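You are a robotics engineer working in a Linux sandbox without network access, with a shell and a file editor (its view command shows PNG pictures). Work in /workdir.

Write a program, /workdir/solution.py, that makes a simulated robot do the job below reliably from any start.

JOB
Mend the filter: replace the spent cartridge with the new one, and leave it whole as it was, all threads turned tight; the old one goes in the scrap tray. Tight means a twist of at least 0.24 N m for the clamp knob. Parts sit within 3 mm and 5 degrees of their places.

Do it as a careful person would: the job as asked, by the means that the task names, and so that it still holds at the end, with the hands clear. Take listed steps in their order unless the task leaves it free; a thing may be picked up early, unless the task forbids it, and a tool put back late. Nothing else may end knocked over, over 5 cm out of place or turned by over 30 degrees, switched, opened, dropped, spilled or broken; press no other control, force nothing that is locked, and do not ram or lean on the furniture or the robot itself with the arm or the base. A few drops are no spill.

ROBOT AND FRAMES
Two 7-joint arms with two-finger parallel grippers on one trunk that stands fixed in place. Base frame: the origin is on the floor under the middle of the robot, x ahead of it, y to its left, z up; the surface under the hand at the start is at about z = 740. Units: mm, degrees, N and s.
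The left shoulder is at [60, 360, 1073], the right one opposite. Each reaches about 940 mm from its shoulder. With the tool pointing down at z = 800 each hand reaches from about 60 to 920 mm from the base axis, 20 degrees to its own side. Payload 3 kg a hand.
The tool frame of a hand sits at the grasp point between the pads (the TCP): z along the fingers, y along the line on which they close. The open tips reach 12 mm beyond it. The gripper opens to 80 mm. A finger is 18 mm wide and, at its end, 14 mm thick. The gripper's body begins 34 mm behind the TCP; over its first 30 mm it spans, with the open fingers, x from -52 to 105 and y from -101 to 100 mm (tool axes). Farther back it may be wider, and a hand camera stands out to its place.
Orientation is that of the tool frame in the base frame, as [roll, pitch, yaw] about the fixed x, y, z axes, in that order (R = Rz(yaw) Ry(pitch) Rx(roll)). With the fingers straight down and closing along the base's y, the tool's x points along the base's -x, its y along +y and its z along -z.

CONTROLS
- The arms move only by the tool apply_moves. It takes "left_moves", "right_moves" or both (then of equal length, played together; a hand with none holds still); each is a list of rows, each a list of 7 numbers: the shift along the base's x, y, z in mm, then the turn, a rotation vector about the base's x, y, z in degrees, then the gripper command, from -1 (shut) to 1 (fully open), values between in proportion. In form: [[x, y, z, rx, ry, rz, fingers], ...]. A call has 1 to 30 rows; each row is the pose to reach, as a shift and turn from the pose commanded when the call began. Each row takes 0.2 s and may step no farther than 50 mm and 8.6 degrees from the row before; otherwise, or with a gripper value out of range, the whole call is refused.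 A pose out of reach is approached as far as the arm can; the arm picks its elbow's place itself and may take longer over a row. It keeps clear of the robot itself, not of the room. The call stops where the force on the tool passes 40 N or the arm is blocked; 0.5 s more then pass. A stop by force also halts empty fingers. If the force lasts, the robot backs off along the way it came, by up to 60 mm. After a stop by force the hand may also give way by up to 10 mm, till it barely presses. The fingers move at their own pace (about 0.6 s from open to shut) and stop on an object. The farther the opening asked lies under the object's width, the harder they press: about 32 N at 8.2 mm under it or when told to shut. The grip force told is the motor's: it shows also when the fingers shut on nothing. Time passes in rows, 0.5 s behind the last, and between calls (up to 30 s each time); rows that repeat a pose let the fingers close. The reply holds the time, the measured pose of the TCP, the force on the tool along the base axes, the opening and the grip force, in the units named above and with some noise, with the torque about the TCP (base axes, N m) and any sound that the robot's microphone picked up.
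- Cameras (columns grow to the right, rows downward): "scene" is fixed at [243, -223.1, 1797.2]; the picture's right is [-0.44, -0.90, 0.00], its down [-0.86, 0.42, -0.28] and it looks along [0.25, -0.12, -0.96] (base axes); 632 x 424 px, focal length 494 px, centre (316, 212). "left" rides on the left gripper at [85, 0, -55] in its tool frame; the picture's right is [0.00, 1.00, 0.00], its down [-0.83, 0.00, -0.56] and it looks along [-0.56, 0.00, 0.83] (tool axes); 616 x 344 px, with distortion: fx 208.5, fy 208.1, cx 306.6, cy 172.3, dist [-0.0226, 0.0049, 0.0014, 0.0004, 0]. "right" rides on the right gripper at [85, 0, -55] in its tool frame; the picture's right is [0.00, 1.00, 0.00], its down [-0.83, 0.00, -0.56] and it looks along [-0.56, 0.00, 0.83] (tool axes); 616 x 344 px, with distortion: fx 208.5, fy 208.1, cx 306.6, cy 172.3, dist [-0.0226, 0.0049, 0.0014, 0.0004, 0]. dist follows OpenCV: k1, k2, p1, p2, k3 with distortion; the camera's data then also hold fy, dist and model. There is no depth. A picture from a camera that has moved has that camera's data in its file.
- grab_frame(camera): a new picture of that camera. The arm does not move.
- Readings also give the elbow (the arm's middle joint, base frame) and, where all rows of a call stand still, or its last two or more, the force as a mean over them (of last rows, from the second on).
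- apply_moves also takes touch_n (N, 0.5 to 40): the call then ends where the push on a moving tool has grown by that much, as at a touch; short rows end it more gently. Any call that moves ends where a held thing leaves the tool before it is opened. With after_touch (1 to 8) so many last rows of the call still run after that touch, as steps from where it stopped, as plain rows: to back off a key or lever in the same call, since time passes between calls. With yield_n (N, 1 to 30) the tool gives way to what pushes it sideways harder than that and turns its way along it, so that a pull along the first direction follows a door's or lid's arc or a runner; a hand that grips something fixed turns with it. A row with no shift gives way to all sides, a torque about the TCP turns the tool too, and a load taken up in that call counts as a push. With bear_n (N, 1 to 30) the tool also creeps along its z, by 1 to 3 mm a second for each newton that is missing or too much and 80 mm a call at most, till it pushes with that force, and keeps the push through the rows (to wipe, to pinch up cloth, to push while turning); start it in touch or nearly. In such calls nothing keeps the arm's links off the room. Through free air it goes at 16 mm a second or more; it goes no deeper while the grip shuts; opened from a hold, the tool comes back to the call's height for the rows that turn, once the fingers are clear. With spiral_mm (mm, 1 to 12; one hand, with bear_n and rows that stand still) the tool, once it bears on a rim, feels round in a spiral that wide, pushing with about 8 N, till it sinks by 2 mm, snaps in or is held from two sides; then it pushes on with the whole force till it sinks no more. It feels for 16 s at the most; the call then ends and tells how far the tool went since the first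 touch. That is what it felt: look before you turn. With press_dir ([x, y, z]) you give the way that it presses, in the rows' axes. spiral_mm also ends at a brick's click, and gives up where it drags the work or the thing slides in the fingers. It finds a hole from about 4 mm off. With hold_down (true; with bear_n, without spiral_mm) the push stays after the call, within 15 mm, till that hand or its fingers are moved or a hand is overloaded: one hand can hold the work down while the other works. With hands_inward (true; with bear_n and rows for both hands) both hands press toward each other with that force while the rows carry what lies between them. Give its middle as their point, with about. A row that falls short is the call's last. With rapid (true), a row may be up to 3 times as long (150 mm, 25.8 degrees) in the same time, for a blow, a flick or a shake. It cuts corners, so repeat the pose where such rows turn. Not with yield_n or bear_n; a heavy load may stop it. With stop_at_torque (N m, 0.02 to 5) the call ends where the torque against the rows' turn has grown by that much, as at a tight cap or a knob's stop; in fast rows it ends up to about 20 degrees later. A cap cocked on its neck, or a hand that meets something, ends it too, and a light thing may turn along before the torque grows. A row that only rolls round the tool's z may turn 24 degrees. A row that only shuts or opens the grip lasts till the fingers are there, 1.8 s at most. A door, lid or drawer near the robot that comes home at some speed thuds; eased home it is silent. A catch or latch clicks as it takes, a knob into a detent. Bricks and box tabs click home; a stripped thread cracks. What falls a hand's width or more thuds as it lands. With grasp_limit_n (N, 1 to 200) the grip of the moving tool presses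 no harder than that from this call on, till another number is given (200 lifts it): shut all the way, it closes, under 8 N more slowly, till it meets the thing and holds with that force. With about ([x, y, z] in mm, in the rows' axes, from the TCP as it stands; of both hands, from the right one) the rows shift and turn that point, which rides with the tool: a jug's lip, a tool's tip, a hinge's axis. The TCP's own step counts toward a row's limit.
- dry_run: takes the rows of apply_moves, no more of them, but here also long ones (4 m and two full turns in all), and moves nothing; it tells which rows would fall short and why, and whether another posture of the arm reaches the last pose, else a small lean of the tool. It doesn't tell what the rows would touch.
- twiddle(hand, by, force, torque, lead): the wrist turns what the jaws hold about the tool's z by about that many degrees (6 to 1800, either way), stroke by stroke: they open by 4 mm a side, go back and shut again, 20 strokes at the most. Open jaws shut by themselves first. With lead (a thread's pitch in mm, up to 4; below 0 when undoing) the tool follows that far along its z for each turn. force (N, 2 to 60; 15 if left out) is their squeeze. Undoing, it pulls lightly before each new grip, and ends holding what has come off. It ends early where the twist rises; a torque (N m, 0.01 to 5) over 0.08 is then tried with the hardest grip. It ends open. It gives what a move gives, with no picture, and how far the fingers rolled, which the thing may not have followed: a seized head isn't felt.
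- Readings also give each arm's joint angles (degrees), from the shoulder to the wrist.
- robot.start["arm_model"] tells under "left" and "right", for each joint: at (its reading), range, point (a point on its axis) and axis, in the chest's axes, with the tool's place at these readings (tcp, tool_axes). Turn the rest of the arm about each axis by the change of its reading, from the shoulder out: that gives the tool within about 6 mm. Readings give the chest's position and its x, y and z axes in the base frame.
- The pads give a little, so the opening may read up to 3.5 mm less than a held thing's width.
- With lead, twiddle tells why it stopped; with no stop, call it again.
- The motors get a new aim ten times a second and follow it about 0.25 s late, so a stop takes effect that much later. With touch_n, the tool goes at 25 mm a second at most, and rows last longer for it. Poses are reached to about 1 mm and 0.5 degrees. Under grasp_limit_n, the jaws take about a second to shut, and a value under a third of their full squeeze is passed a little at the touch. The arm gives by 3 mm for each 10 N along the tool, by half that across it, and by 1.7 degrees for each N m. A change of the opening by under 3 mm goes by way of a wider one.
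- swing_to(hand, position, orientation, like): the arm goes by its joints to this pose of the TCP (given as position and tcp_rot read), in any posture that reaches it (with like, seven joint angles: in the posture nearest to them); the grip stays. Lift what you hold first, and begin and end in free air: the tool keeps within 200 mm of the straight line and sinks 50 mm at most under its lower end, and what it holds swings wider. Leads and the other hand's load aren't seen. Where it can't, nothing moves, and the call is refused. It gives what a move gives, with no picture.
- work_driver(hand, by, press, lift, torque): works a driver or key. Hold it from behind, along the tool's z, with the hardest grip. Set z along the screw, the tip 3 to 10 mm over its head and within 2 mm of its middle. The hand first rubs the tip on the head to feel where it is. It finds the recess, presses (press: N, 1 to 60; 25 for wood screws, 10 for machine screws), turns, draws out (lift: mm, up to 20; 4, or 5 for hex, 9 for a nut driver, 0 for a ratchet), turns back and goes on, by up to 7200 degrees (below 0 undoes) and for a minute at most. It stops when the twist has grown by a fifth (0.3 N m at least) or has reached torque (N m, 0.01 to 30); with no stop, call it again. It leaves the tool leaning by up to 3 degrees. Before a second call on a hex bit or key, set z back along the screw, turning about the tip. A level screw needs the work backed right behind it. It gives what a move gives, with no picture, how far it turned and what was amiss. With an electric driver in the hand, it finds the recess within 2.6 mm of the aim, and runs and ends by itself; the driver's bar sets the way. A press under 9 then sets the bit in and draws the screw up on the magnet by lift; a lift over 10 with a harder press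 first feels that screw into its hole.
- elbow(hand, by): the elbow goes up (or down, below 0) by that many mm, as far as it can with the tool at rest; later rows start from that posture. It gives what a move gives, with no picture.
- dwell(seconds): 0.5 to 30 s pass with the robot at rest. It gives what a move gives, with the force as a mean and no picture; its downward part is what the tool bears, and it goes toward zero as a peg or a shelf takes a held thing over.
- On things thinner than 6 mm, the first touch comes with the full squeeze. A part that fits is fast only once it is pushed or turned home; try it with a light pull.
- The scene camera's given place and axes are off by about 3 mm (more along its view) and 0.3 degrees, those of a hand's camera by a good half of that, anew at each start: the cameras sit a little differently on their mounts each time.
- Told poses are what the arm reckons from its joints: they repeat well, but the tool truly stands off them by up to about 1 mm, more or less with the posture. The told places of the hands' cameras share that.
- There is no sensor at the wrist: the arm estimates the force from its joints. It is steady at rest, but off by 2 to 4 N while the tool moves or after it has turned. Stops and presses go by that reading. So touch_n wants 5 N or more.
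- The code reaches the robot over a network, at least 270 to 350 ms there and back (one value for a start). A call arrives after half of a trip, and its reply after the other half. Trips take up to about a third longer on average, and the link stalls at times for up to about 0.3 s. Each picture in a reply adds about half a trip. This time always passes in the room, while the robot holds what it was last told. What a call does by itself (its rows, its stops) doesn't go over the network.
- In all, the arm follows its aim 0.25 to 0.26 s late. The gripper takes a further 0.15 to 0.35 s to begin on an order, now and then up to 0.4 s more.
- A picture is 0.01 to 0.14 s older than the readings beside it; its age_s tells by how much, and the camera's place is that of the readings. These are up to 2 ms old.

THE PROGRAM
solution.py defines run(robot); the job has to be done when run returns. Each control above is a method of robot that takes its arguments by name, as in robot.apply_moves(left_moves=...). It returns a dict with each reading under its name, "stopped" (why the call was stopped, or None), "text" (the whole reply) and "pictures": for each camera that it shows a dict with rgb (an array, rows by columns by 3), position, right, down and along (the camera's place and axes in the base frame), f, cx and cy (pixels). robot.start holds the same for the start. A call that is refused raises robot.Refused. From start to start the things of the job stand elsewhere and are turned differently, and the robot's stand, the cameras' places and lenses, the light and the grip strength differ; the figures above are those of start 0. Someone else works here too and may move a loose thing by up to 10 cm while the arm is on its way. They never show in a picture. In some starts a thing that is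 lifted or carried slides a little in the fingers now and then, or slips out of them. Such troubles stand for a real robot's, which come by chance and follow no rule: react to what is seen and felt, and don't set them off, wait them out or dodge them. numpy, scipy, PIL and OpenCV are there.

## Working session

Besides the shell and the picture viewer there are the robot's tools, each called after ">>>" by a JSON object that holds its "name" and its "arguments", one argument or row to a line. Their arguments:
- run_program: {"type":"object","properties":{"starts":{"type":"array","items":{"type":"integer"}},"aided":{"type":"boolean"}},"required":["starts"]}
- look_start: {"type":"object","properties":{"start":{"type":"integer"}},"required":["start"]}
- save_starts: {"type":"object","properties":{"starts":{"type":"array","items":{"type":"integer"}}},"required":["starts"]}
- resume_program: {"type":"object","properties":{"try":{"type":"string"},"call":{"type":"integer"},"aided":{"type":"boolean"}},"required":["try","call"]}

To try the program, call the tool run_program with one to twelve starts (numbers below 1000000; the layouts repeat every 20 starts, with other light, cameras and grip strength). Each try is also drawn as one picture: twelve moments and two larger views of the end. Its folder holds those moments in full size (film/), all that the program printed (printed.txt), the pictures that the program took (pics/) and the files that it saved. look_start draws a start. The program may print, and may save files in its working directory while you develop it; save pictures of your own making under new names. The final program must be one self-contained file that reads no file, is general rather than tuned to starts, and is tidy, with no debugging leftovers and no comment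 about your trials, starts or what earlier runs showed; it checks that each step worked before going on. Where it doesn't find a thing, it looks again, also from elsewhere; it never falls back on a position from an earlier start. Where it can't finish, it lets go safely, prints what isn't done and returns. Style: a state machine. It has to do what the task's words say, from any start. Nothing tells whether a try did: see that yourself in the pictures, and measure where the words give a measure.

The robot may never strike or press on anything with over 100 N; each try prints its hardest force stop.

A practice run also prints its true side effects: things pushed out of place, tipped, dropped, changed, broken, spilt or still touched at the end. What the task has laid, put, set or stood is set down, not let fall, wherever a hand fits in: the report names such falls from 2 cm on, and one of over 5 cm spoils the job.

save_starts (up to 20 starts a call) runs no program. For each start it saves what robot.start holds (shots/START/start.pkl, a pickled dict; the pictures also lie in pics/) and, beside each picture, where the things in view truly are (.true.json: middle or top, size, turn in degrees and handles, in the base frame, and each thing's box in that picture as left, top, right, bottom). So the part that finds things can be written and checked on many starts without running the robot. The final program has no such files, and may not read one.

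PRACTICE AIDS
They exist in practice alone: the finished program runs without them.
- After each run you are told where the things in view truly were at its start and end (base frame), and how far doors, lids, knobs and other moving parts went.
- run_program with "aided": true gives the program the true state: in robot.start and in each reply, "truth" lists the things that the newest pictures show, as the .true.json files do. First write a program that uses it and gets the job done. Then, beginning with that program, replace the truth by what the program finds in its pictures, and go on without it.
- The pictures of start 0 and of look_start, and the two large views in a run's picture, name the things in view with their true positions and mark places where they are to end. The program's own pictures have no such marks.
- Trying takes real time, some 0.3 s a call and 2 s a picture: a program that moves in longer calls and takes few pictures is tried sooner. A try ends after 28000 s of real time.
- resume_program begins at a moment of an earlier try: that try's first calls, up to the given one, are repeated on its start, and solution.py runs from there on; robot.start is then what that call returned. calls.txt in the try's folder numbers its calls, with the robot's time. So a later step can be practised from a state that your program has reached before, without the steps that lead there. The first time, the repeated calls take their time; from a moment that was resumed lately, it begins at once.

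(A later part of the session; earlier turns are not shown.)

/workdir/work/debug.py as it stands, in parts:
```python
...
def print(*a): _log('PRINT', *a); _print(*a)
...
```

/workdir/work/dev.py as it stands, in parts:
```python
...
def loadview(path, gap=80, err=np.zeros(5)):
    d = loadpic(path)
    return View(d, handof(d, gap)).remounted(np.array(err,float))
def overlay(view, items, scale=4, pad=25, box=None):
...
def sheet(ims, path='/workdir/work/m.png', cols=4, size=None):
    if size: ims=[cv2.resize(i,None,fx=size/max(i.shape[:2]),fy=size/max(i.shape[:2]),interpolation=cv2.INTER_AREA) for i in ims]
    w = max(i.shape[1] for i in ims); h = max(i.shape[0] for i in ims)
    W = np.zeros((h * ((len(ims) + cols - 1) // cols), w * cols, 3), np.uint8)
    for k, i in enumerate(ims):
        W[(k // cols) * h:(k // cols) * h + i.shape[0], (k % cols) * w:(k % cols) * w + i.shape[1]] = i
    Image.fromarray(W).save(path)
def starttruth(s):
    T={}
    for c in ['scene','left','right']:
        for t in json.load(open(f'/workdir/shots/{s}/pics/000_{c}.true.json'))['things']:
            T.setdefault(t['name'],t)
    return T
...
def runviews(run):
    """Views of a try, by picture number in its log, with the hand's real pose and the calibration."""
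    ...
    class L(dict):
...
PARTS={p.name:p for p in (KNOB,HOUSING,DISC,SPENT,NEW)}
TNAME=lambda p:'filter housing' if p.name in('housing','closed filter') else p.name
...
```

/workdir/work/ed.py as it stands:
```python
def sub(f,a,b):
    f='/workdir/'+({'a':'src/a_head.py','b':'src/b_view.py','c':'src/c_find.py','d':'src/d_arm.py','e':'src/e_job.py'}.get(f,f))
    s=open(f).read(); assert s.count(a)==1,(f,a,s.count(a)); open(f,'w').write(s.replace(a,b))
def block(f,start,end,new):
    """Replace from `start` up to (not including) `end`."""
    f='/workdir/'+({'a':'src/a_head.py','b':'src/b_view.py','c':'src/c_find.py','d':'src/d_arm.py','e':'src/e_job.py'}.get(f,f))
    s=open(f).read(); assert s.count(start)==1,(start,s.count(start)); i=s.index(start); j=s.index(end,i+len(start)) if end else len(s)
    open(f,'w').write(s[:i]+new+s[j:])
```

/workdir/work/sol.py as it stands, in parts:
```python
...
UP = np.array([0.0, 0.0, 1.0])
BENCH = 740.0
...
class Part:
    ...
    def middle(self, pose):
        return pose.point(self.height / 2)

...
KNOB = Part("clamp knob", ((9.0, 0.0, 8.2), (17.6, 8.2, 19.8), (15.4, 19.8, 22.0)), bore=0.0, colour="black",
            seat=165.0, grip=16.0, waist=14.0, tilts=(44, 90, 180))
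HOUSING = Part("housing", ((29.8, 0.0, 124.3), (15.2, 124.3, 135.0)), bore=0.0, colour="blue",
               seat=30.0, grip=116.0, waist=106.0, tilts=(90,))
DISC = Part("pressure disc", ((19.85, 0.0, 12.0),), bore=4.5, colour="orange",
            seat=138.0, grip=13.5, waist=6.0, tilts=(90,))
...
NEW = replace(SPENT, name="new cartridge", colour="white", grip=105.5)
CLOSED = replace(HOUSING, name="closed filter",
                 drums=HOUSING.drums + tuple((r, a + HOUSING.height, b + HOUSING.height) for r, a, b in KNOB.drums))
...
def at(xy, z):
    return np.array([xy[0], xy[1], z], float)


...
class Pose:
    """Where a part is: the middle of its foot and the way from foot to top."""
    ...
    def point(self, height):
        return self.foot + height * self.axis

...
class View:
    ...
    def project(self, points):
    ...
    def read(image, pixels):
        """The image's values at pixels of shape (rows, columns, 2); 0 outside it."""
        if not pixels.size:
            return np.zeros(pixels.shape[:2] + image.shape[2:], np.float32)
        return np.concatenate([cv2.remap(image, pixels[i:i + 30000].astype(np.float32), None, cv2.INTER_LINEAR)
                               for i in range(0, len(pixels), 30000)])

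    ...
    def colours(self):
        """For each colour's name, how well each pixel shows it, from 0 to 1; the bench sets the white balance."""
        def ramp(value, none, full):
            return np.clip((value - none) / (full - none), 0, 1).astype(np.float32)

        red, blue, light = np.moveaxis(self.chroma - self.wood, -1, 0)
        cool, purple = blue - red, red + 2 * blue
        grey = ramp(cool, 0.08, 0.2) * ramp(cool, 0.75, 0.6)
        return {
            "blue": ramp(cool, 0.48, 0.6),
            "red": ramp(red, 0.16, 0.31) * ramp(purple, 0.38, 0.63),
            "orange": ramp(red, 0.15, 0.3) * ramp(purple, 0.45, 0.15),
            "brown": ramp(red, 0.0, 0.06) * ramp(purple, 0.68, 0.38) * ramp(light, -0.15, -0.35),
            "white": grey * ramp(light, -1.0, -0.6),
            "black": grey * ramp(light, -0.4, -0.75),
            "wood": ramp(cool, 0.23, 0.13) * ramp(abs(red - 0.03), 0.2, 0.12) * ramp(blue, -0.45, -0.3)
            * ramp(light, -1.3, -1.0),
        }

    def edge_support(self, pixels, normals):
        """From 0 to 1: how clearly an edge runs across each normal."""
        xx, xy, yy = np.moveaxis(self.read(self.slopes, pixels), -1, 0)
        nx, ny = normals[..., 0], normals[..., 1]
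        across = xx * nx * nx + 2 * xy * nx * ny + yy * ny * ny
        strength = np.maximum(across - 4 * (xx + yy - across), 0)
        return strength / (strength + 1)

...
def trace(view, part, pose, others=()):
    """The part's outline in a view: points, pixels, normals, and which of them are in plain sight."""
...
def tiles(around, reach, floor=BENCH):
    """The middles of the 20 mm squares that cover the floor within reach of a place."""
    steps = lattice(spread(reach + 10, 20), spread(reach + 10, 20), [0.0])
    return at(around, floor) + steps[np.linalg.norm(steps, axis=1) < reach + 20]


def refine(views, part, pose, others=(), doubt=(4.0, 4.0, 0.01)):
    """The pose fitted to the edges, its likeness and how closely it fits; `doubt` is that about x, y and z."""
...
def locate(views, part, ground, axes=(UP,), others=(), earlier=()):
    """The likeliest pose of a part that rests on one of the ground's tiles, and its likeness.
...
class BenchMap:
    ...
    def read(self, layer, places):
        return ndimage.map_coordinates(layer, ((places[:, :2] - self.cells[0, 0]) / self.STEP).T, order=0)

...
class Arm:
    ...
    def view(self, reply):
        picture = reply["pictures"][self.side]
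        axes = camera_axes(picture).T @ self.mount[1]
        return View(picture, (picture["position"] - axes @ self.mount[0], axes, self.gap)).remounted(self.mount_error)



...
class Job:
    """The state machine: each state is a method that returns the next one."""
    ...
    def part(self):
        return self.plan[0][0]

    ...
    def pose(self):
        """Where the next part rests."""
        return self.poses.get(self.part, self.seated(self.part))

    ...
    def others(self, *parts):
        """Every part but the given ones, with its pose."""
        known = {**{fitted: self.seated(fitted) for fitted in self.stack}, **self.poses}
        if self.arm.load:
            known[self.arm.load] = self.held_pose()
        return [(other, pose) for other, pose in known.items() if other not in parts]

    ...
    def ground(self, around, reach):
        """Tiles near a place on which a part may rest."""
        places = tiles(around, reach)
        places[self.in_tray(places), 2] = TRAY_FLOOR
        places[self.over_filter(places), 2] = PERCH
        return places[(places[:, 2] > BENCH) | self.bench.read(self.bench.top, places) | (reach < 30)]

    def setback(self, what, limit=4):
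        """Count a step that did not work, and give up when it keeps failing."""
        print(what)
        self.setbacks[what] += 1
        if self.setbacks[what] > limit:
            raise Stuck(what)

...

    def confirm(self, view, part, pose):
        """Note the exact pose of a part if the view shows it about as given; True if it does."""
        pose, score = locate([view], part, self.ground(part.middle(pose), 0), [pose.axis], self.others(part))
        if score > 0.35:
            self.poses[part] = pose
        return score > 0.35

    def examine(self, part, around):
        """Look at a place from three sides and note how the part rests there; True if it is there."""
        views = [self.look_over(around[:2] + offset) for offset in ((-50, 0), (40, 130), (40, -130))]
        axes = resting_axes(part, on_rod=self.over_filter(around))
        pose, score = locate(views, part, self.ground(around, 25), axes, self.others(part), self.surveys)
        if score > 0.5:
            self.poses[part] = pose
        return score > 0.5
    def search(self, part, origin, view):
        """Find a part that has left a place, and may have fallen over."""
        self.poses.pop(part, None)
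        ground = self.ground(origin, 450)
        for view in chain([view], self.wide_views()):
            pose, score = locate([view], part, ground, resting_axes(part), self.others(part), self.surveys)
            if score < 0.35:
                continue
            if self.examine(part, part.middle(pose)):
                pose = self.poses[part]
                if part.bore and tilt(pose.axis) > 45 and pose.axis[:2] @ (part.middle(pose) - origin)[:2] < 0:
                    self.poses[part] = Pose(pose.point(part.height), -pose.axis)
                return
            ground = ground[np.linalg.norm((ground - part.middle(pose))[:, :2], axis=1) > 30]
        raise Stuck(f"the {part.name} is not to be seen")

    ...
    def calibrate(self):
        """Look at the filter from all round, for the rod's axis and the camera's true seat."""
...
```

```bash
cd /workdir && python3 - <<'E'
import glob,json,numpy as np
from PIL import Image,ImageDraw
js=sorted(glob.glob('runs/042_start115/pics/*_right.json'))
for i,j in enumerate(js): print(j[-14:-11],np.round(json.load(open(j))['position']).astype(int).tolist(),end=' | ')
E
cat work/dev.py; cat work/k8.py
```

```text
000 [315, -458, 1219] | 005 [394, -225, 1185] | 008 [393, -497, 1185] | 012 [509, -381, 1056] | 016 [666, -429, 1010] | 018 [527, -437, 1010] | 021 [581, -300, 1010] | 094 [674, -410, 988] | 099 [578, -259, 1017] | 110 [590, -260, 882] | 118 [506, -385, 941] | 121 [565, -483, 1115] | 130 [566, -483, 981] | 137 [507, -385, 947] | 140 [386, -457, 1013] | 148 [386, -456, 878] | 155 [507, -385, 939] | 158 [477, -585, 1107] | 163 [477, -585, 950] | 169 [477, -585, 975] | 172 [448, -185, 1012] | 174 [447, -187, 946] | 179 [447, -188, 901] | 182 [506, -385, 1105] | 192 [506, -385, 1013] | 194 [386, -456, 1012] | 198 [386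, -457, 854] | 201 [392, -225, 1185] | 203 [337, -456, 1012] | 205 [427, -326, 1012] | 208 [427, -586, 1012] | 210 [387, -457, 1012] | 213 [387, -456, 854] | 217 [392, -225, 1185] | 219 [337, -456, 1012] | 221 [427, -325, 1012] | 223 [426, -586, 1012] | 225 [386, -456, 1012] | 229 [387, -456, 854] | 232 [392, -224, 1185] | 234 [337, -456, 1012] | 236 [426, -326, 1013] | 238 [427, -586, 1012] | 241 [386, -456, 1012] | 244 [386, -456, 854] | 247 [392, -225, 1186] | 249 [337, -456, 1012] | 252 [427, -326, 1012] | 254 [427, -586, 1012] | 256 [386, -456, 1012] | 259 [387, -457, 854] | import json, glob, os, sys, pickle, copy, time, types
import numpy as np, cv2
from PIL import Image
src = ''.join(open(f).read() for f in sorted(glob.glob('/workdir/src/*.py')))
if open('/workdir/work/sol.py').read()!=src: open('/workdir/work/sol.py','w').write(src)
sys.path.insert(0,'/workdir/work')
from sol import *
import sol
np.set_printoptions(precision=2, suppress=True, linewidth=160)
def loadpic(path):
    d = json.load(open(path[:-4] + '.json')); d['rgb'] = np.array(Image.open(path).convert('RGB')); return d
CAM = np.array([[0,1,0],[-0.8269,0,-0.5623],[-0.5623,0,0.8269]])
def handof(d, gap=80):
    A = np.array([d['right'], d['down'], d['along']])
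    R = A.T @ CAM
    return (np.array(d['position']) - R @ [85.1,0,-55.3], R, gap)
def loadview(path, gap=80, err=np.zeros(5)):
    d = loadpic(path)
    return View(d, handof(d, gap)).remounted(np.array(err,float))
def overlay(view, items, scale=4, pad=25, box=None):
    T = [trace(view, p, q) for p, q in items]
    allp = np.concatenate([t[1][t[3]] if t[3].any() else t[1] for t in T])
    lo = np.maximum(allp.min(0) - pad, 0).astype(int); hi = np.minimum(allp.max(0) + pad, view.rgb.shape[1::-1]).astype(int)
    if box: lo, hi = np.array(box[:2]), np.array(box[2:])
    im = view.rgb[lo[1]:hi[1], lo[0]:hi[0]]
    im = (255 * (im / 255) ** 0.7).astype(np.uint8)
    im = cv2.resize(im, None, fx=scale, fy=scale, interpolation=cv2.INTER_CUBIC)
    for t in T:
        for p in t[1][t[3]]:
            cv2.circle(im, tuple(((p - lo + 0.5) * scale - 0.5).round().astype(int)), 1, (0, 255, 0), -1)
    return im
def sheet(ims, path='/workdir/work/m.png', cols=4, size=None):
    if size: ims=[cv2.resize(i,None,fx=size/max(i.shape[:2]),fy=size/max(i.shape[:2]),interpolation=cv2.INTER_AREA) for i in ims]
    w = max(i.shape[1] for i in ims); h = max(i.shape[0] for i in ims)
    W = np.zeros((h * ((len(ims) + cols - 1) // cols), w * cols, 3), np.uint8)
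    for k, i in enumerate(ims):
        W[(k // cols) * h:(k // cols) * h + i.shape[0], (k % cols) * w:(k % cols) * w + i.shape[1]] = i
    Image.fromarray(W).save(path)
def starttruth(s):
    T={}
    for c in ['scene','left','right']:
        for t in json.load(open(f'/workdir/shots/{s}/pics/000_{c}.true.json'))['things']:
            T.setdefault(t['name'],t)
    return T
import re, ast
def runviews(run):
    """Views of a try, by picture number in its log, with the hand's real pose and the calibration."""
    run = f'/workdir/runs/{run}' if os.path.isdir(f'/workdir/runs/{run}') else sorted(glob.glob(f'/workdir/runs/{run}*'))[0]
    files = sorted(f for f in glob.glob(run + '/pics/*_right.png') if not f.endswith('000_right.png'))
    out, hand, err = {}, None, np.zeros(5)
    for line in open(run + '/log.txt'):
        m = re.search(r' mv \S+ r (\[.*?\]) (\[.*?\]) F .*? gap (\S+)', line)
        if m: hand = (np.array(ast.literal_eval(m[1])), Rotation.from_euler('xyz', ast.literal_eval(m[2]), degrees=True).as_matrix(), float(m[3]))
        m = re.search(r'CAL \[.*?\] \[(.*?)\]', line)
        if m: err = np.array(m[1].split(), float)
        m = re.search(r'pic #(\d+)', line)
        if m and int(m[1]) <= len(files): out[int(m[1])] = (files[int(m[1]) - 1], hand, err)
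    class L(dict):
        def __call__(s, k):
            f, h, e = s[k]; d = loadpic(f); return View(d, handof(d, h[2])).remounted(e)
    return L(out)
PARTS={p.name:p for p in (KNOB,HOUSING,DISC,SPENT,NEW)}
TNAME=lambda p:'filter housing' if p.name in('housing','closed filter') else p.name
def heldset(prefixes):
    """(run, pic, part, reference view, view, true slide in the tool's axes, true tilt)"""
    for pre in prefixes:
      for d in sorted(glob.glob(f'/workdir/runs/{pre}*')):
        V=runviews(os.path.basename(d)+'/../'+os.path.basename(d)+'/.' if 0 else os.path.basename(d)); T=json.load(open(d+'/truths.json'))
        state=None
        for line in open(d+'/log.txt'):
            m=re.search(r"STATE (\w+) \('(.*?)'",line)
            if m: state,part=m[1],PARTS[m[2]]
            m=re.search(r'pic #(\d+)',line)
            if m:
                k=int(m[1])
                if state=='lift': ref=k
            if 'locate_held' in line:
                a,b=V(ref),V(k); c=[]
                for v,i in ((a,ref),(b,k)):
                    t=[t for t in T[i-1] if t['name']==TNAME(part)]
                    if t: c.append(v.hand[1].T@(np.array(t[0]['centre'])-v.hand[0])); tilt=t[0]['tilt']
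                if len(c)==2: yield os.path.basename(d),k,part,a,b,c[1]-c[0],tilt
def examined(prefixes):
    """(run, views, part, truth, pic numbers) for every three-view look in the logs."""
    for pre in prefixes:
      for d in sorted(glob.glob(f'/workdir/runs/{pre}*')):
        V=runviews(os.path.basename(d)+'/'); T=json.load(open(d+'/truths.json')); k=0
        for line in open(d+'/log.txt'):
            m=re.search(r'pic #(\d+)',line)
            if m: k=int(m[1])
            m=re.search(r'locate (.*?) v([2-9]) ',line)
            if m:
                part=PARTS[m[1]]; ks=list(range(k-int(m[2])+1,k+1))
                ts=[t for j in ks for t in T[j-1] if t['name']==TNAME(part)]
                if k in V: yield os.path.basename(d),[V(j) for j in ks],part,(ts[0] if ts else None),ks
class FakeArm:
    shoulder=np.array([60.,-360.]); load=None
    bearing=Arm.bearing
def offjob(run):
    V=runviews(run); d=f'/workdir/runs/{run}' if os.path.isdir(f'/workdir/runs/{run}') else sorted(glob.glob(f'/workdir/runs/{run}*'))[0]
    L=open(d+'/log.txt').read(); a=L.index('STATE survey'); b=L.index('STATE calibrate')
    vs=[V(int(k)) for k in re.findall(r'pic #(\d+)',L[a:b])]
    j=Job.__new__(Job); j.arm=FakeArm(); j.plan=list(PLAN); j.stack=[SPENT,DISC,HOUSING,KNOB]; j.poses={}; j.threaded=True; j.detour=False; j.yaws={}
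    j.rod=np.array(re.search(r'CAL \[(.*?)\]',L)[1].split(),float)
    j.tray=locate_tray(vs,j.rod,350,j.others())
    j.poses[NEW],j.score=locate(vs,NEW,tiles(j.rod,400),others=j.others())
    vs=vs+[V(len(vs)+i) for i in (1,2,3,4)]
    j.bench=BenchMap(vs,j.rod,j.tray,j.others()); j.vs=vs
    return j
def mapimg(j,marks=()):
    b=j.bench; im=np.zeros((*b.room.shape,3),np.uint8); im[b.room>0]=(200,170,110); im[(b.room==0)&b.top]=(110,90,60)
    im=cv2.resize(im,None,fx=2,fy=2,interpolation=cv2.INTER_NEAREST)
    px=lambda p:tuple(((p[:2]-b.cells[0,0])/2)[::-1].astype(int))
    for p in np.r_[j.clutter().known_posts,b.posts]:
        h=p[2]-BENCH; cv2.circle(im,px(p),1,(0,200,0) if h<=36 else (min(255,int(h*2)),0,max(0,255-int(h))),-1)
    for m in marks: cv2.circle(im,px(m),5,(255,255,255),2)
    return im[::-1,::-1].copy()
from dev import *
for r in sys.argv[1:]:
    try: j=offjob(r)
    except Exception as e: print(r,'skip',repr(e)[:40]); continue
    t=starttruth(int(r.split('start')[1])%20)['new cartridge']['centre']
    g=tiles(j.rod,400); g=g[np.linalg.norm(g[:,:2]-t[:2],axis=1)>40]
    err=(j.poses[NEW].foot[:2]-t[:2]).round()
    p,s=locate(j.vs[:-4],NEW,g,others=j.others(NEW))
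    j.gripping=Stance(np.zeros(3),0,0,25); out=[]
    for part in (KNOB,HOUSING,DISC):
        j.stack.remove(part); j.arm.load=part; j.arm.place=at(j.rod,1060); j.arm.axes=downward(); j.in_hand=Pose(np.array([0,0,part.grip]),-UP)
        j.spot=j.free_spot(); st=j.settings()[0]
        out.append('%s y%d r%d'%((j.spot[:2]-j.rod).round().astype(int),st.yaw,st.room)); j.poses[part]=Pose(j.spot,UP); j.plan.pop(0); j.arm.load=None
    print(r,err,'%.2f false %.2f'%(j.score,s),*out,flush=True)
```

```bash
cd /workdir/work && cat > r1.py <<'E'
from dev import *
ims=[]
for n in (148,194,198,213):
    v=loadview(f'../runs/042_start115/pics/{n}_right.png',54.7)
    P=Pose(at((470,-456),BENCH),UP)
    p,s=locate([v],DISC,tiles(P.foot,0)); q,l,sh=refine([v],DISC,P)
    print(n,p and p.foot,s,'refined',q.foot,l,sh,'wood',v.wood)
    ang=np.arange(10)*np.pi/5; px=v.project(q.point(12)+14*np.c_[np.cos(ang),np.sin(ang),0*ang])[None]
    print('  chroma-wood',(v.read(v.chroma,px)[0]-v.wood).mean(0),'orange',v.read(v.colours['orange'],px)[0],'clear',v.read(v.clear,px)[0])
    ims.append(v.rgb.astype(np.uint8))
sheet(ims,cols=2)
E
python3 r1.py
```

```text
148 [ 472.19 -456.85  740.  ] 0.7203733537519819 refined [ 472.16 -456.81  740.  ] 0.719604034908246 0.6543144493575132 wood [ 0.13 -0.31  5.22]
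  chroma-wood [ 0.55 -0.16 -1.56] orange [0.35 0.31 0.26 1.   1.   1.   0.92 0.69 0.26 0.38] clear [1. 1. 1. 1. 1. 1. 1. 1. 1. 1.]
194 [ 471.68 -456.74  740.  ] 0.869888017703509 refined [ 471.69 -456.74  740.  ] 0.8699101441988152 0.8724924700027972 wood [ 0.13 -0.3   5.25]
  chroma-wood [ 0.57 -0.41 -0.83] orange [1. 1. 1. 1. 1. 1. 1. 1. 1. 1.] clear [1. 1. 1. 1. 1. 1. 1. 1. 1. 1.]
198 None 0.0 refined [ 472.43 -456.73  740.  ] 0.0 0.48916149384857915 wood [ 0.13 -0.31  5.24]
  chroma-wood [ 0.47 -0.04 -1.68] orange [0.02 0.   0.2  0.45 0.92 0.34 0.2  0.22 0.14 0.  ] clear [1. 1. 1. 1. 1. 1. 1. 1. 1. 1.]
213 [ 472.61 -456.92  740.  ] 0.0 refined [ 472.58 -456.9   740.  ] 0.0 0.45975700943644526 wood [ 0.13 -0.31  5.15]
  chroma-wood [ 0.49 -0.06 -1.7 ] orange [0.   0.1  0.17 0.33 0.9  0.82 0.23 0.03 0.36 0.  ] clear [1. 1. 1. 1. 1. 1. 1. 1. 1. 1.]
```

View /workdir/work/m.png

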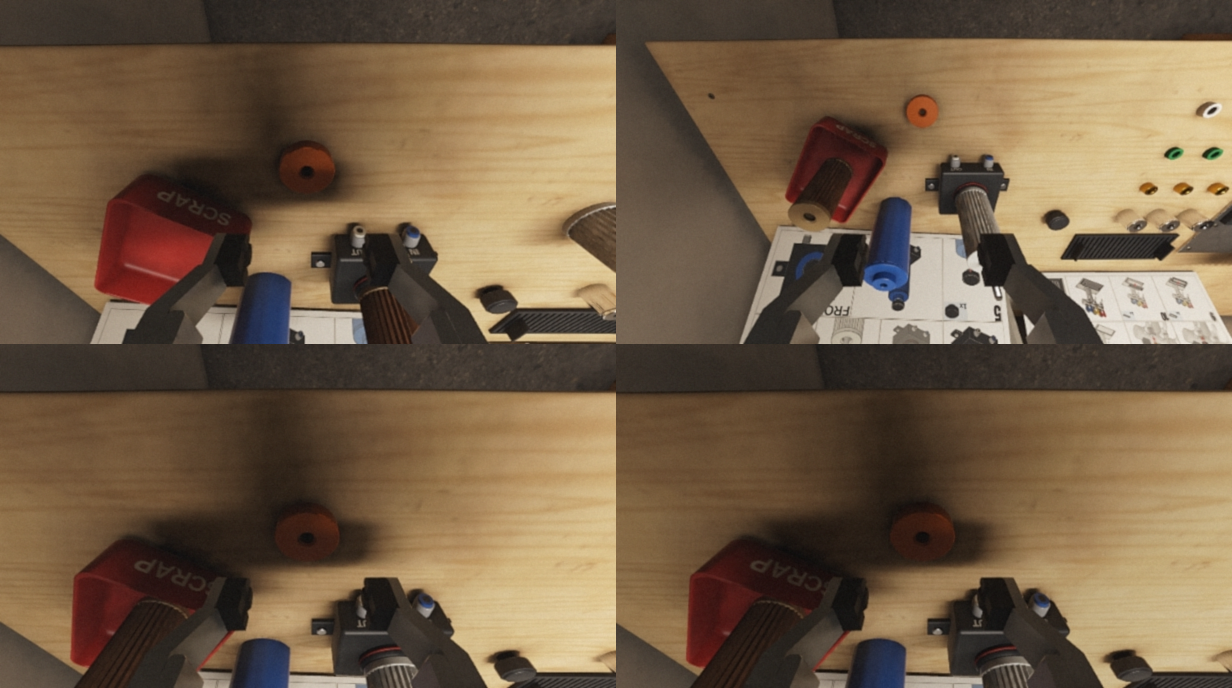

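```bash
cd /workdir/work && cat > r2.py <<'E'
from dev import *
from multiprocessing import Pool
def one(d):
    out=[]; V=runviews(os.path.basename(d)); T=json.load(open(d+'/truths.json')); k=0; done=set()
    for line in open(d+'/log.txt'):
        m=re.search(r"STATE (\w+) \('(.*?)'",line)
        if m: state,part=m[1],PARTS[m[2]]
        m=re.search(r'pic #(\d+)',line)
        if m and state in('approach','check_standing') and int(m[1]) in V:
            k=int(m[1]); t=[t for t in T[k-1] if t['name']==TNAME(part)]
            if not t or t[0]['tilt']>3: continue
            P=Pose(at(t[0]['centre'],t[0]['foot_top_z'][0]),UP); v=V(k)
            if np.linalg.norm(v.hand[0][:2]-P.foot[:2])>10 or v.hand[0][2]>945: continue
            p,s=locate([v],part,tiles(P.foot,0,P.foot[2])); q,l,sh=refine([v],part,P)
            ang=np.arange(10)*np.pi/5; px=v.project(q.point(part.height)+0.7*part.radius*np.c_[np.cos(ang),np.sin(ang),0*ang])[None]
            c=(v.read(v.chroma,px)[0]-v.wood).mean(0); col=v.read(v.colours[part.colour],px).mean()
            false=[]
            for off in ((-55,0),(-35,45),(-35,-45),(14,0),(-14,0),(0,14),(25,5),(-25,5),(0,-25)):
                Q=Pose(P.foot+v.hand[1]@[-off[0],off[1],0]*[1,1,0],UP); qq,_,ss=refine([v],part,Q)
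                false.append(ss if np.linalg.norm(qq.foot-Q.foot)<3 else 0)
            out.append((part.name,os.path.basename(d),k,s,sh,col,max(false),*c))
    return out
if __name__=='__main__':
    ds=[d for p in ('02[1237]','036') for d in sorted(glob.glob(f'/workdir/runs/{p}*'))]
    R=sum(Pool(6).map(one,ds),[])
    for n in PARTS:
        X=[r for r in R if r[0]==n]; A=np.array([r[3:] for r in X])
        print(n,len(X),'score',np.percentile(A[:,0],[0,2,10,50]),'share',np.percentile(A[:,1],[0,2,10,50]),'colour',np.percentile(A[:,2],[0,2,10,50]),'false',np.percentile(A[:,3],[90,98,100]))
        for r in sorted(X,key=lambda r:r[3])[:3]: print('   ',r[1],r[2],np.array(r[3:]))
E
OMP_NUM_THREADS=1 python3 r2.py
```

```text
clamp knob 97 score [0.48 0.52 0.56 0.64] share [0.44 0.45 0.5  0.55] colour [0.99 1.   1.   1.  ] false [0.13 0.17 0.2 ]
    022_start51 36 [ 0.48  0.44  1.    0.15 -0.14  0.3  -1.59]
    023_start67 9 [ 0.51  0.45  1.    0.11 -0.13  0.26 -1.63]
    023_start67 36 [ 0.52  0.46  1.    0.11 -0.13  0.24 -1.67]
housing 98 score [0.61 0.64 0.67 0.76] share [0.56 0.58 0.61 0.67] colour [0.6  0.63 0.69 0.7 ] false [0.15 0.22 0.26]
    027_start10078 41 [ 0.61  0.56  0.71  0.11 -0.32  0.58 -1.34]
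    023_start55 38 [ 0.64  0.61  0.67  0.11 -0.2   0.44 -1.4 ]
    036_start14088 12 [ 0.64  0.63  0.96  0.13 -0.46  0.75 -1.15]
pressure disc 104 score [0.36 0.65 0.72 0.85] share [0.61 0.65 0.71 0.83] colour [0.42 0.84 0.96 1.  ] false [0.12 0.14 0.16]
    036_start16095 26 [ 0.36  0.61  0.42  0.08  0.45 -0.06 -1.52]
    036_start19094 26 [ 0.64  0.65  0.96  0.14  0.6  -0.4  -1.09]
    023_start59 26 [ 0.64  0.66  1.    0.16  0.56 -0.4  -1.19]
spent cartridge 46 score [0.61 0.65 0.67 0.71] share [0.54 0.56 0.58 0.64] colour [0.36 0.56 0.88 1.  ] false [0.28 0.31 0.35]
    036_start19094 19 [ 0.61  0.54  0.99  0.3   0.08  0.   -1.16]
    027_start12080 19 [ 0.66  0.57  1.    0.28  0.07 -0.04 -0.97]
    027_start6074 19 [ 0.66  0.56  0.99  0.27  0.07  0.01 -0.86]
new cartridge 52 score [0.65 0.71 0.75 0.79] share [0.65 0.67 0.7  0.74] colour [0.53 0.76 0.8  0.99] false [0.2  0.21 0.21]
    036_start17097 21 [ 0.65  0.76  0.53  0.13 -0.04  0.17 -0.48]
    021_start38 60 [ 0.71  0.65  1.    0.16 -0.07  0.18 -0.39]
    021_start39 17 [ 0.71  0.68  1.    0.12 -0.09  0.21 -0.14]
```

```bash
cd /workdir/work && cat > r3.py <<'E'
from dev import *
from multiprocessing import Pool
def one(d):
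    out=[]; V=runviews(os.path.basename(d)); L=open(d+'/log.txt').read()
    rod=np.array(re.search(r'CAL \[(.*?)\]',L)[1].split(),float)
    for line in L.split('\n'):
        m=re.search(r"STATE (\w+) \('(.*?)'",line)
        if m: state,part=m[1],PARTS[m[2]]
        m=re.search(r'pic #(\d+)',line)
        if m and state in('check_seat','tighten') and int(m[1]) in V:
            k=int(m[1]); v=V(k); P=Pose(at(rod,BENCH+part.seat),UP)
            q,l,sh=refine([v],part,P,doubt=(0.2,0.2,3.0))
            ang=np.arange(10)*np.pi/5; px=v.project(q.point(part.height)+0.7*part.radius*np.c_[np.cos(ang),np.sin(ang),0*ang])[None]
            c=(v.read(v.chroma,px)[0]-v.wood).mean(0); col=v.read(v.colours[part.colour],px).mean()
            nxt={NEW:DISC,DISC:HOUSING,HOUSING:KNOB}.get(part); f=(0,0,0)
            if nxt:
                Q=Pose(at(rod,BENCH+nxt.seat),UP); f=refine([v],nxt,Q,doubt=(0.2,0.2,3.0)); f=(f[1],f[2],f[0].foot[2]-Q.foot[2])
            out.append((part.name,os.path.basename(d),k,l,sh,col,q.foot[2]-P.foot[2],*f,*c))
    return out
if __name__=='__main__':
    ds=[d for p in ('02[1237]','036') for d in sorted(glob.glob(f'/workdir/runs/{p}*'))]
    R=sum(Pool(6).map(one,ds),[])
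    for n in PARTS:
        X=[r for r in R if r[0]==n]; A=np.array([r[3:] for r in X])
        if not X: continue
        print(n,len(X),'score',np.percentile(A[:,0],[0,2,10,50]),'share',np.percentile(A[:,1],[0,10,50]),'colour',np.percentile(A[:,2],[0,10,50]),'dz',np.percentile(A[:,3],[0,5,50,95,100]),'next',A[:,4:6].max(0))
        for r in sorted(X,key=lambda r:r[3])[:3]: print('   ',r[1],r[2],np.array(r[3:]))
E
cat > e41.py <<'E'
from ed import *
sub('b','"orange": ramp(red, 0.15, 0.3) * ramp(purple, 0.45, 0.15),','"orange": ramp(red, 0.15, 0.3) * ramp(purple - 0.3 * ramp(light, -1.1, -1.6), 0.45, 0.15),')
block('e','    def confirm','    def examine','''    def confirm(self, view, part, pose):
        """Note the exact pose of a part if the view shows it about as given; True if it does.

        Close under the hand, shadow dulls its colour; there an outline that fits right at the place will do.
        """
        found, score = locate([view], part, self.ground(part.middle(pose), 0), [pose.axis], self.others(part))
        if score <= 0.35 and np.linalg.norm(view.eye - pose.point(part.height)) < 180:
            found, _, share = refine([view], part, pose, self.others(part))
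            score = share if np.linalg.norm(found.foot - pose.foot) < 3 else 0.0
        if score > 0.35:
            self.poses[part] = found
        return score > 0.35

''')
E
python3 e41.py; OMP_NUM_THREADS=1 python3 r3.py; sed -i 's/ims.append(v.rgb.astype(np.uint8))/ims.append((v.rgb*0.4+np.dstack([v.colours["orange"]]*3)*[0,150,0]).astype(np.uint8))/' r1.py; python3 r1.py | grep -v chroma
```

```text
clamp knob 88 score [0.51 0.52 0.61 0.7 ] share [0.48 0.53 0.6 ] colour [0.79 0.93 1.  ] dz [-1.69 -0.83 -0.07  0.26  0.54] next [0. 0.]
    023_start59 41 [ 0.51  0.48  1.   -0.82  0.    0.    0.   -0.14  0.28 -1.02]
    022_start50 47 [ 0.52  0.52  0.98 -0.31  0.    0.    0.   -0.12  0.27 -1.2 ]
    027_start4072 40 [ 0.53  0.5   0.98 -0.69  0.    0.    0.   -0.13  0.26 -1.17]
housing 44 score [0.7  0.7  0.72 0.77] share [0.51 0.63 0.68] colour [0.68 0.7  0.72] dz [-1.24 -1.09 -0.36  0.19  0.44] next [0.27 0.22]
    027_start6074 34 [ 0.7   0.61  0.8   0.12  0.22  0.17 -3.62 -0.36  0.63 -1.14]
    036_start19094 34 [ 0.7   0.61  0.8  -0.15  0.22  0.17 -2.48 -0.36  0.64 -1.18]
    036_start16095 34 [ 0.71  0.62  0.8  -0.46  0.05  0.06  0.07 -0.38  0.63 -1.15]
pressure disc 44 score [0.67 0.68 0.7  0.73] share [0.55 0.58 0.64] colour [0.89 0.9  0.9 ] dz [-1.06 -0.68  0.08  0.56  0.62] next [0.   0.11]
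    036_start19094 29 [ 0.67  0.55  0.9   0.43  0.    0.11 -1.29  0.53 -0.32 -1.14]
    027_start10078 39 [ 0.68  0.57  0.9  -0.14  0.    0.07 -1.42  0.5  -0.33 -1.07]
    027_start12080 29 [ 0.68  0.6   0.9  -0.26  0.    0.07  0.58  0.5  -0.36 -1.07]
new cartridge 45 score [0.76 0.76 0.77 0.82] share [0.69 0.72 0.78] colour [0.77 0.82 0.93] dz [-1.38 -1.17 -0.33  0.36  0.52] next [0.   0.41]
    027_start10078 34 [ 0.76  0.72  0.84 -0.77  0.    0.26 -6.94 -0.11  0.22 -0.36]
    027_start3071 24 [ 0.76  0.73  0.94 -0.48  0.    0.3  -7.86 -0.11  0.23 -0.25]
    021_start38 63 [ 0.76  0.69  0.86 -0.19  0.    0.29 -6.07 -0.08  0.2  -0.36]
148 [ 472.19 -456.85  740.  ] 0.7203733537519819 refined [ 472.16 -456.81  740.  ] 0.719604034908246 0.6543144493575132 wood [ 0.13 -0.31  5.22]
194 [ 471.68 -456.74  740.  ] 0.869888017703509 refined [ 471.69 -456.74  740.  ] 0.8699101441988152 0.8724924700027972 wood [ 0.13 -0.3   5.25]
198 [ 472.42 -456.76  740.  ] 0.5669898878885671 refined [ 472.43 -456.73  740.  ] 0.5682143729261858 0.48916149384857915 wood [ 0.13 -0.31  5.24]
213 [ 472.61 -456.96  740.  ] 0.5449355690957315 refined [ 472.58 -456.9   740.  ] 0.5494795959540114 0.45975700943644526 wood [ 0.13 -0.31  5.15]
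```

View /workdir/work/m.png

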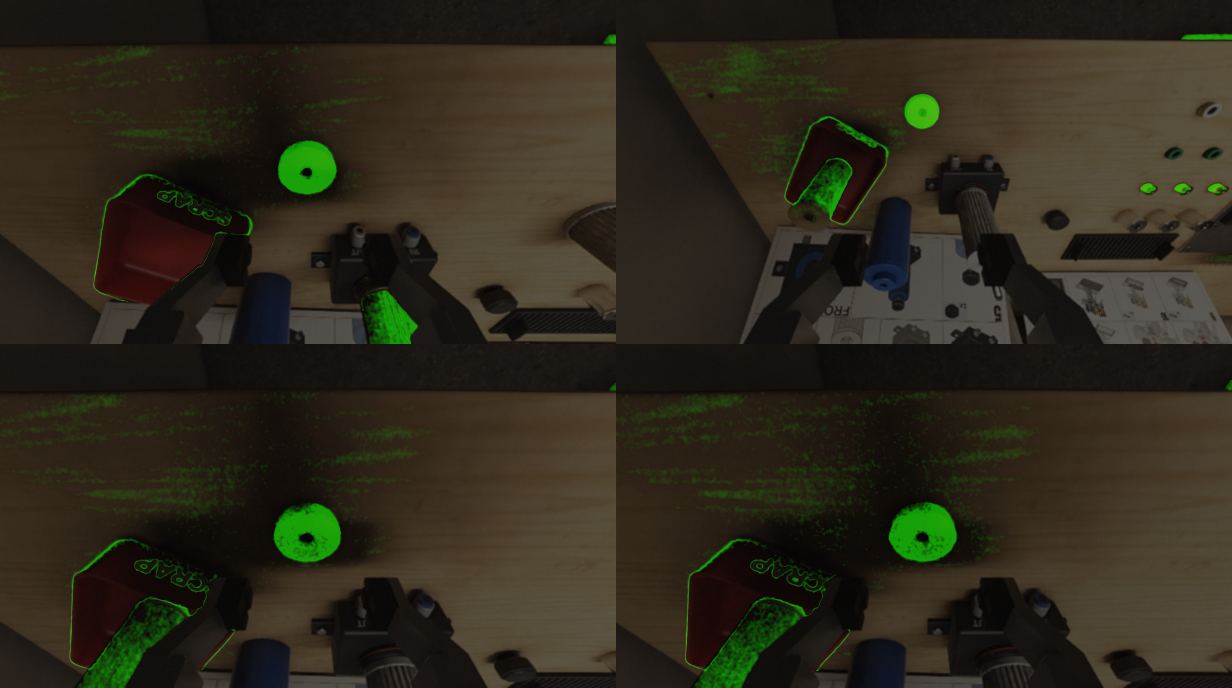

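```bash
cd /workdir/work && sed -i "s/            k=int(m\[1\]); v=V(k); P=Pose(at(rod/            state=''; k=int(m[1]); v=V(k); P=Pose(at(rod/" r3.py && OMP_NUM_THREADS=1 python3 r3.py | head -4; cat > r4.py <<'E'
import re,glob,numpy as np
from collections import defaultdict
S=defaultdict(list)
for f in [f for p in ('02[1237]','036') for f in sorted(glob.glob(f'/workdir/runs/{p}*/log.txt'))]:
    for l in open(f):
        m=re.search(r'STATE (\w+)',l)
        if m: st=m[1]
        m=re.search(r'locate (.*?) v(\d+) t(\d+) -> \[(.*?)\] tilt (\S+) hd \S+ (\S+) TRUE \[(.*?)\]',l)
        if m:
            e=np.linalg.norm(np.array(m[4].split(),float)[:2]-np.array(eval(m[7]))[:2])
            if e<12: S[st,m[1],'many' if int(m[2])>1 else 'one'].append(float(m[6]))
for k,v in sorted(S.items()): print(k,len(v),np.sort(v)[:4],np.median(v))
E
python3 r4.py
```

```text
clamp knob 44 score [0.62 0.63 0.65 0.68] share [0.5  0.53 0.57] colour [0.96 1.   1.  ] dz [-0.38 -0.23  0.03  0.2   0.39] next [0. 0.]
    027_start10078 49 [ 0.62  0.55  1.    0.39  0.    0.    0.   -0.12  0.26 -1.68]
    022_start48 51 [ 0.63  0.52  1.   -0.18  0.    0.    0.   -0.1   0.25 -1.6 ]
    036_start14088 40 [ 0.64  0.54  1.    0.14  0.    0.    0.   -0.13  0.27 -1.55]
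('approach', 'clamp knob', 'many') 4 [0.88 0.89 0.89 0.89] 0.89
('approach', 'clamp knob', 'one') 275 [0.47 0.47 0.52 0.53] 0.88
('approach', 'housing', 'one') 195 [0.61 0.64 0.65 0.66] 0.78
('approach', 'new cartridge', 'one') 156 [0.65 0.71 0.71 0.71] 0.79
('approach', 'pressure disc', 'many') 3 [0.86 0.87 0.88] 0.87
('approach', 'pressure disc', 'one') 210 [0.36 0.58 0.64 0.64] 0.87
('approach', 'spent cartridge', 'one') 58 [0.51 0.52 0.55 0.56] 0.705
('calibrate', 'closed filter', 'one') 204 [0.36 0.43 0.45 0.46] 0.69
('carry_to_bench', 'clamp knob', 'one') 83 [0.62 0.73 0.77 0.77] 0.89
('carry_to_bench', 'housing', 'one') 12 [0.73 0.79 0.8  0.8 ] 0.83
('carry_to_bench', 'new cartridge', 'one') 64 [0.6  0.62 0.67 0.68] 0.82
('carry_to_bench', 'pressure disc', 'one') 3 [0.81 0.83 0.84] 0.83
('carry_to_bench', 'spent cartridge', 'one') 3 [0.47 0.57 0.68] 0.57
('carry_to_tray', 'clamp knob', 'one') 38 [0.62 0.68 0.75 0.76] 0.845
('carry_to_tray', 'housing', 'one') 37 [0.65 0.69 0.69 0.7 ] 0.79
('carry_to_tray', 'new cartridge', 'one') 37 [0.74 0.75 0.79 0.81] 0.85
('carry_to_tray', 'pressure disc', 'one') 37 [0.76 0.77 0.78 0.78] 0.86
('check_standing', 'clamp knob', 'many') 11 [0.87 0.87 0.89 0.89] 0.89
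('check_standing', 'clamp knob', 'one') 61 [0.51 0.53 0.55 0.56] 0.69
('check_standing', 'housing', 'one') 48 [0.64 0.64 0.65 0.65] 0.775
('check_standing', 'new cartridge', 'many') 3 [0.69 0.71 0.77] 0.71
('check_standing', 'new cartridge', 'one') 4 [0.66 0.71 0.78 0.83] 0.745
('check_standing', 'pressure disc', 'many') 1 [0.85] 0.85
('check_standing', 'pressure disc', 'one') 49 [0.7  0.71 0.72 0.73] 0.86
('check_standing', 'spent cartridge', 'many') 2 [0.61 0.76] 0.685
('check_standing', 'spent cartridge', 'one') 49 [0.61 0.64 0.66 0.66] 0.71
('check_tray', 'spent cartridge', 'one') 44 [0.36 0.38 0.43 0.63] 0.78
('find_filter', 'closed filter', 'one') 51 [0.64 0.67 0.67 0.68] 0.76
('look_again', 'clamp knob', 'many') 2 [0.79 0.9 ] 0.845
('look_again', 'clamp knob', 'one') 8 [0.87 0.87 0.88 0.88] 0.885
('look_again', 'housing', 'one') 4 [0.85 0.85 0.86 0.86] 0.855
('look_again', 'new cartridge', 'one') 1 [0.76] 0.76
('look_again', 'pressure disc', 'many') 4 [0.87 0.88 0.88 0.88] 0.88
('look_again', 'pressure disc', 'one') 8 [0.87 0.87 0.87 0.87] 0.875
('look_again', 'spent cartridge', 'one') 1 [0.69] 0.69
('recover', 'clamp knob', 'many') 1 [0.9] 0.9
('recover', 'clamp knob', 'one') 1 [0.89] 0.89
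('recover', 'housing', 'many') 7 [0.75 0.75 0.76 0.77] 0.77
('recover', 'housing', 'one') 7 [0.73 0.78 0.78 0.81] 0.81
('recover', 'new cartridge', 'many') 4 [0.65 0.68 0.77 0.79] 0.7250000000000001
('recover', 'new cartridge', 'one') 3 [0.64 0.65 0.79] 0.65
('recover', 'pressure disc', 'many') 7 [0.7  0.81 0.84 0.86] 0.86
('recover', 'pressure disc', 'one') 7 [0.8  0.85 0.86 0.86] 0.86
('recover', 'spent cartridge', 'many') 1 [0.54] 0.54
('recover', 'spent cartridge', 'one') 1 [0.59] 0.59
('survey', 'closed filter', 'one') 102 [0.66 0.66 0.68 0.68] 0.755
('survey', 'new cartridge', 'many') 51 [0.61 0.69 0.71 0.72] 0.79
```

```bash
cd /workdir/work && cat > r5.py <<'E'
from dev import *
R=[]
for f in [f for p in ('01[5-9]','02[0-7]','036') for f in sorted(glob.glob(f'/workdir/runs/{p}*/log.txt'))]:
    for l in open(f):
        m=re.search(r'STATE (\w+)',l)
        if m: st=m[1]
        m=re.search(r'pic #(\d+)',l)
        if m: k=int(m[1])
        m=re.search(r'locate closed filter .* hd \S+ (\S+) TRUE \[(.*?)\]',l)
        if m and st=='calibrate': R.append((float(m[1]),f.split('/')[-2],k,eval(m[2])))
ims=[]; print(len(R))
for s,r,k,t in sorted(R)[:6]:
    v=runviews(r)(k); P=Pose(at(t,770),UP); p,s2=locate([v],CLOSED,tiles(P.foot,10,770)); q,l,sh=refine([v],CLOSED,p)
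    pts,px,n,shown=trace(v,CLOSED,q)
    print(r,k,s,round(s2,2),'share %.2f'%sh,'edge %.2f'%v.edge_support(px[shown][None],n[shown]).mean(),q.foot-P.foot)
    ims.append(overlay(v,[(CLOSED,q)],scale=2,box=(206,30,406,250)))
    ims[-1][...,0]=np.maximum(ims[-1][...,0],cv2.resize(v.colours['blue'][30:250,206:406],None,fx=2,fy=2)*160)
sheet(ims,cols=3)
E
python3 r5.py
```

```text
352
027_start10078 5 0.36 0.4 share 0.30 edge 0.37 [-4.06 -3.57 -0.  ]
027_start10078 4 0.43 0.43 share 0.35 edge 0.44 [-0.46 -1.12 -0.  ]
023_start65 5 0.45 0.53 share 0.36 edge 0.52 [ 2.86  3.53 -0.  ]
021_start32 5 0.46 0.5 share 0.35 edge 0.50 [ 0.97  1.47 -0.  ]
027_start11079 4 0.48 0.48 share 0.39 edge 0.48 [ 1.46  1.72 -0.  ]
015_start19 4 0.49 0.49 share 0.38 edge 0.49 [0.53 1.35 0.  ]
```

View /workdir/work/m.png

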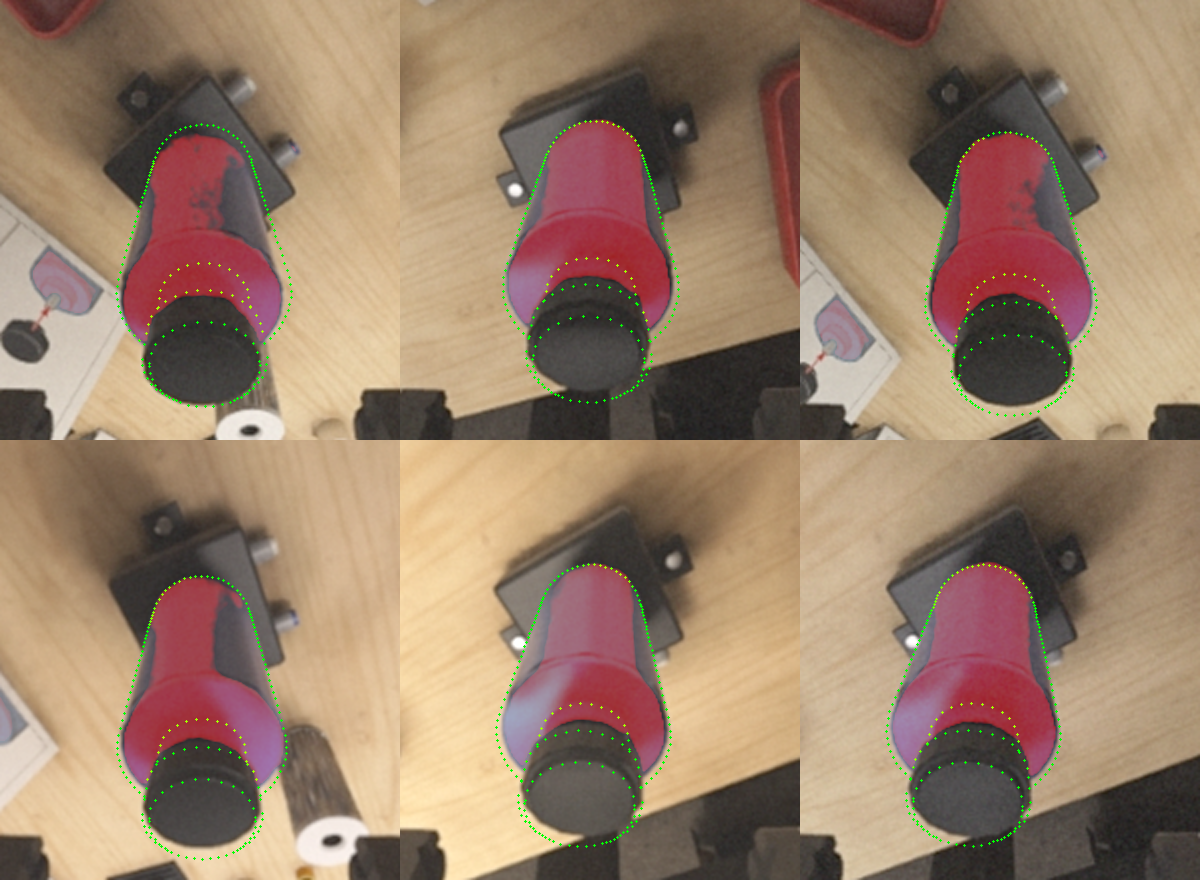

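```bash
cd /workdir/work && cat > e42.py <<'E'
from ed import *
sub('e','''            if score < 0.35:
                self.setback("the filter is not clear''','''            if score < 0.2:
                self.setback("the filter is not clear''')
E
python3 e42.py; cat > r6.py <<'E'
from dev import *
from multiprocessing import Pool
def one(d):
    js=sorted(glob.glob(d+'/pics/*_right.json'))[1:]; Z=[json.load(open(j))['position'][2] for j in js[:12]]
    i=[k for k,z in enumerate(Z) if z<1100][0]; vs=[loadview(j[:-4]+'png') for j in js[i:i+4]]
    t=np.array(starttruth(int(d.split('start')[1])%20)['filter housing']['centre'][:2])
    j=Job.__new__(Job); j.rod=vs[0].hand[0][:2]; it=iter(vs); sh=[]
    j.arm=types.SimpleNamespace(roll=lambda a:0,wrist=0,look=lambda:next(it)); j.go=lambda p:0; j.setback=lambda *a,**k:print('SETBACK',d); j.surveys=None
    fe=sol.fit_edges
    def f(m,g,*a,**k):
        r=fe(m,g,*a,**k)
        if len(g)==9: sh.append(r[1])
        return r
    sol.fit_edges=f
    try: j.calibrate()
    except TypeError: pass
    sol.fit_edges=fe
    return (sh[0],np.linalg.norm(j.rod-t),*j.arm.mount_error,os.path.basename(d))
if __name__=='__main__':
    ds=[d for p in ('02[1237]','03[67]','042') for d in sorted(glob.glob(f'/workdir/runs/{p}*'))]
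    R=Pool(6).map(one,ds); print(len(R))
    for r in sorted(R)[:4]+sorted(R,key=lambda r:-r[1])[:4]+sorted(R,key=lambda r:-abs(r[4]))[:3]: print(r[-1],np.array(r[:-1]))
E
OMP_NUM_THREADS=1 python3 r6.py
```

```text
75
021_start39 [ 0.56  0.74  1.53  0.03  0.17  0.17 -0.17]
027_start6074 [ 0.57  1.14 -0.99  0.08  3.91 -0.52 -0.5 ]
022_start59 [ 0.57  0.33 -2.42  0.37  1.97 -0.08 -0.59]
022_start51 [ 0.57  1.26 -0.1   0.48  0.38 -0.18 -0.46]
027_start2070 [ 0.64  1.88 -3.24  0.29  2.15  0.19  0.54]
036_start2070 [ 0.63  1.81 -3.27  0.28  2.17  0.15  0.48]
042_start115 [ 0.58  1.38  0.21  0.13  1.99 -0.05 -0.27]
027_start12080 [ 0.58  1.36 -2.41 -0.06 -0.08  0.27  0.3 ]
042_start114 [ 0.62  0.52  0.48  1.14 -5.09  0.02  0.17]
027_start10078 [ 0.58  0.53  0.8  -0.31 -5.06 -0.09  0.06]
027_start11079 [ 0.59  0.72  0.52  1.24 -4.87 -0.09  0.23]
```

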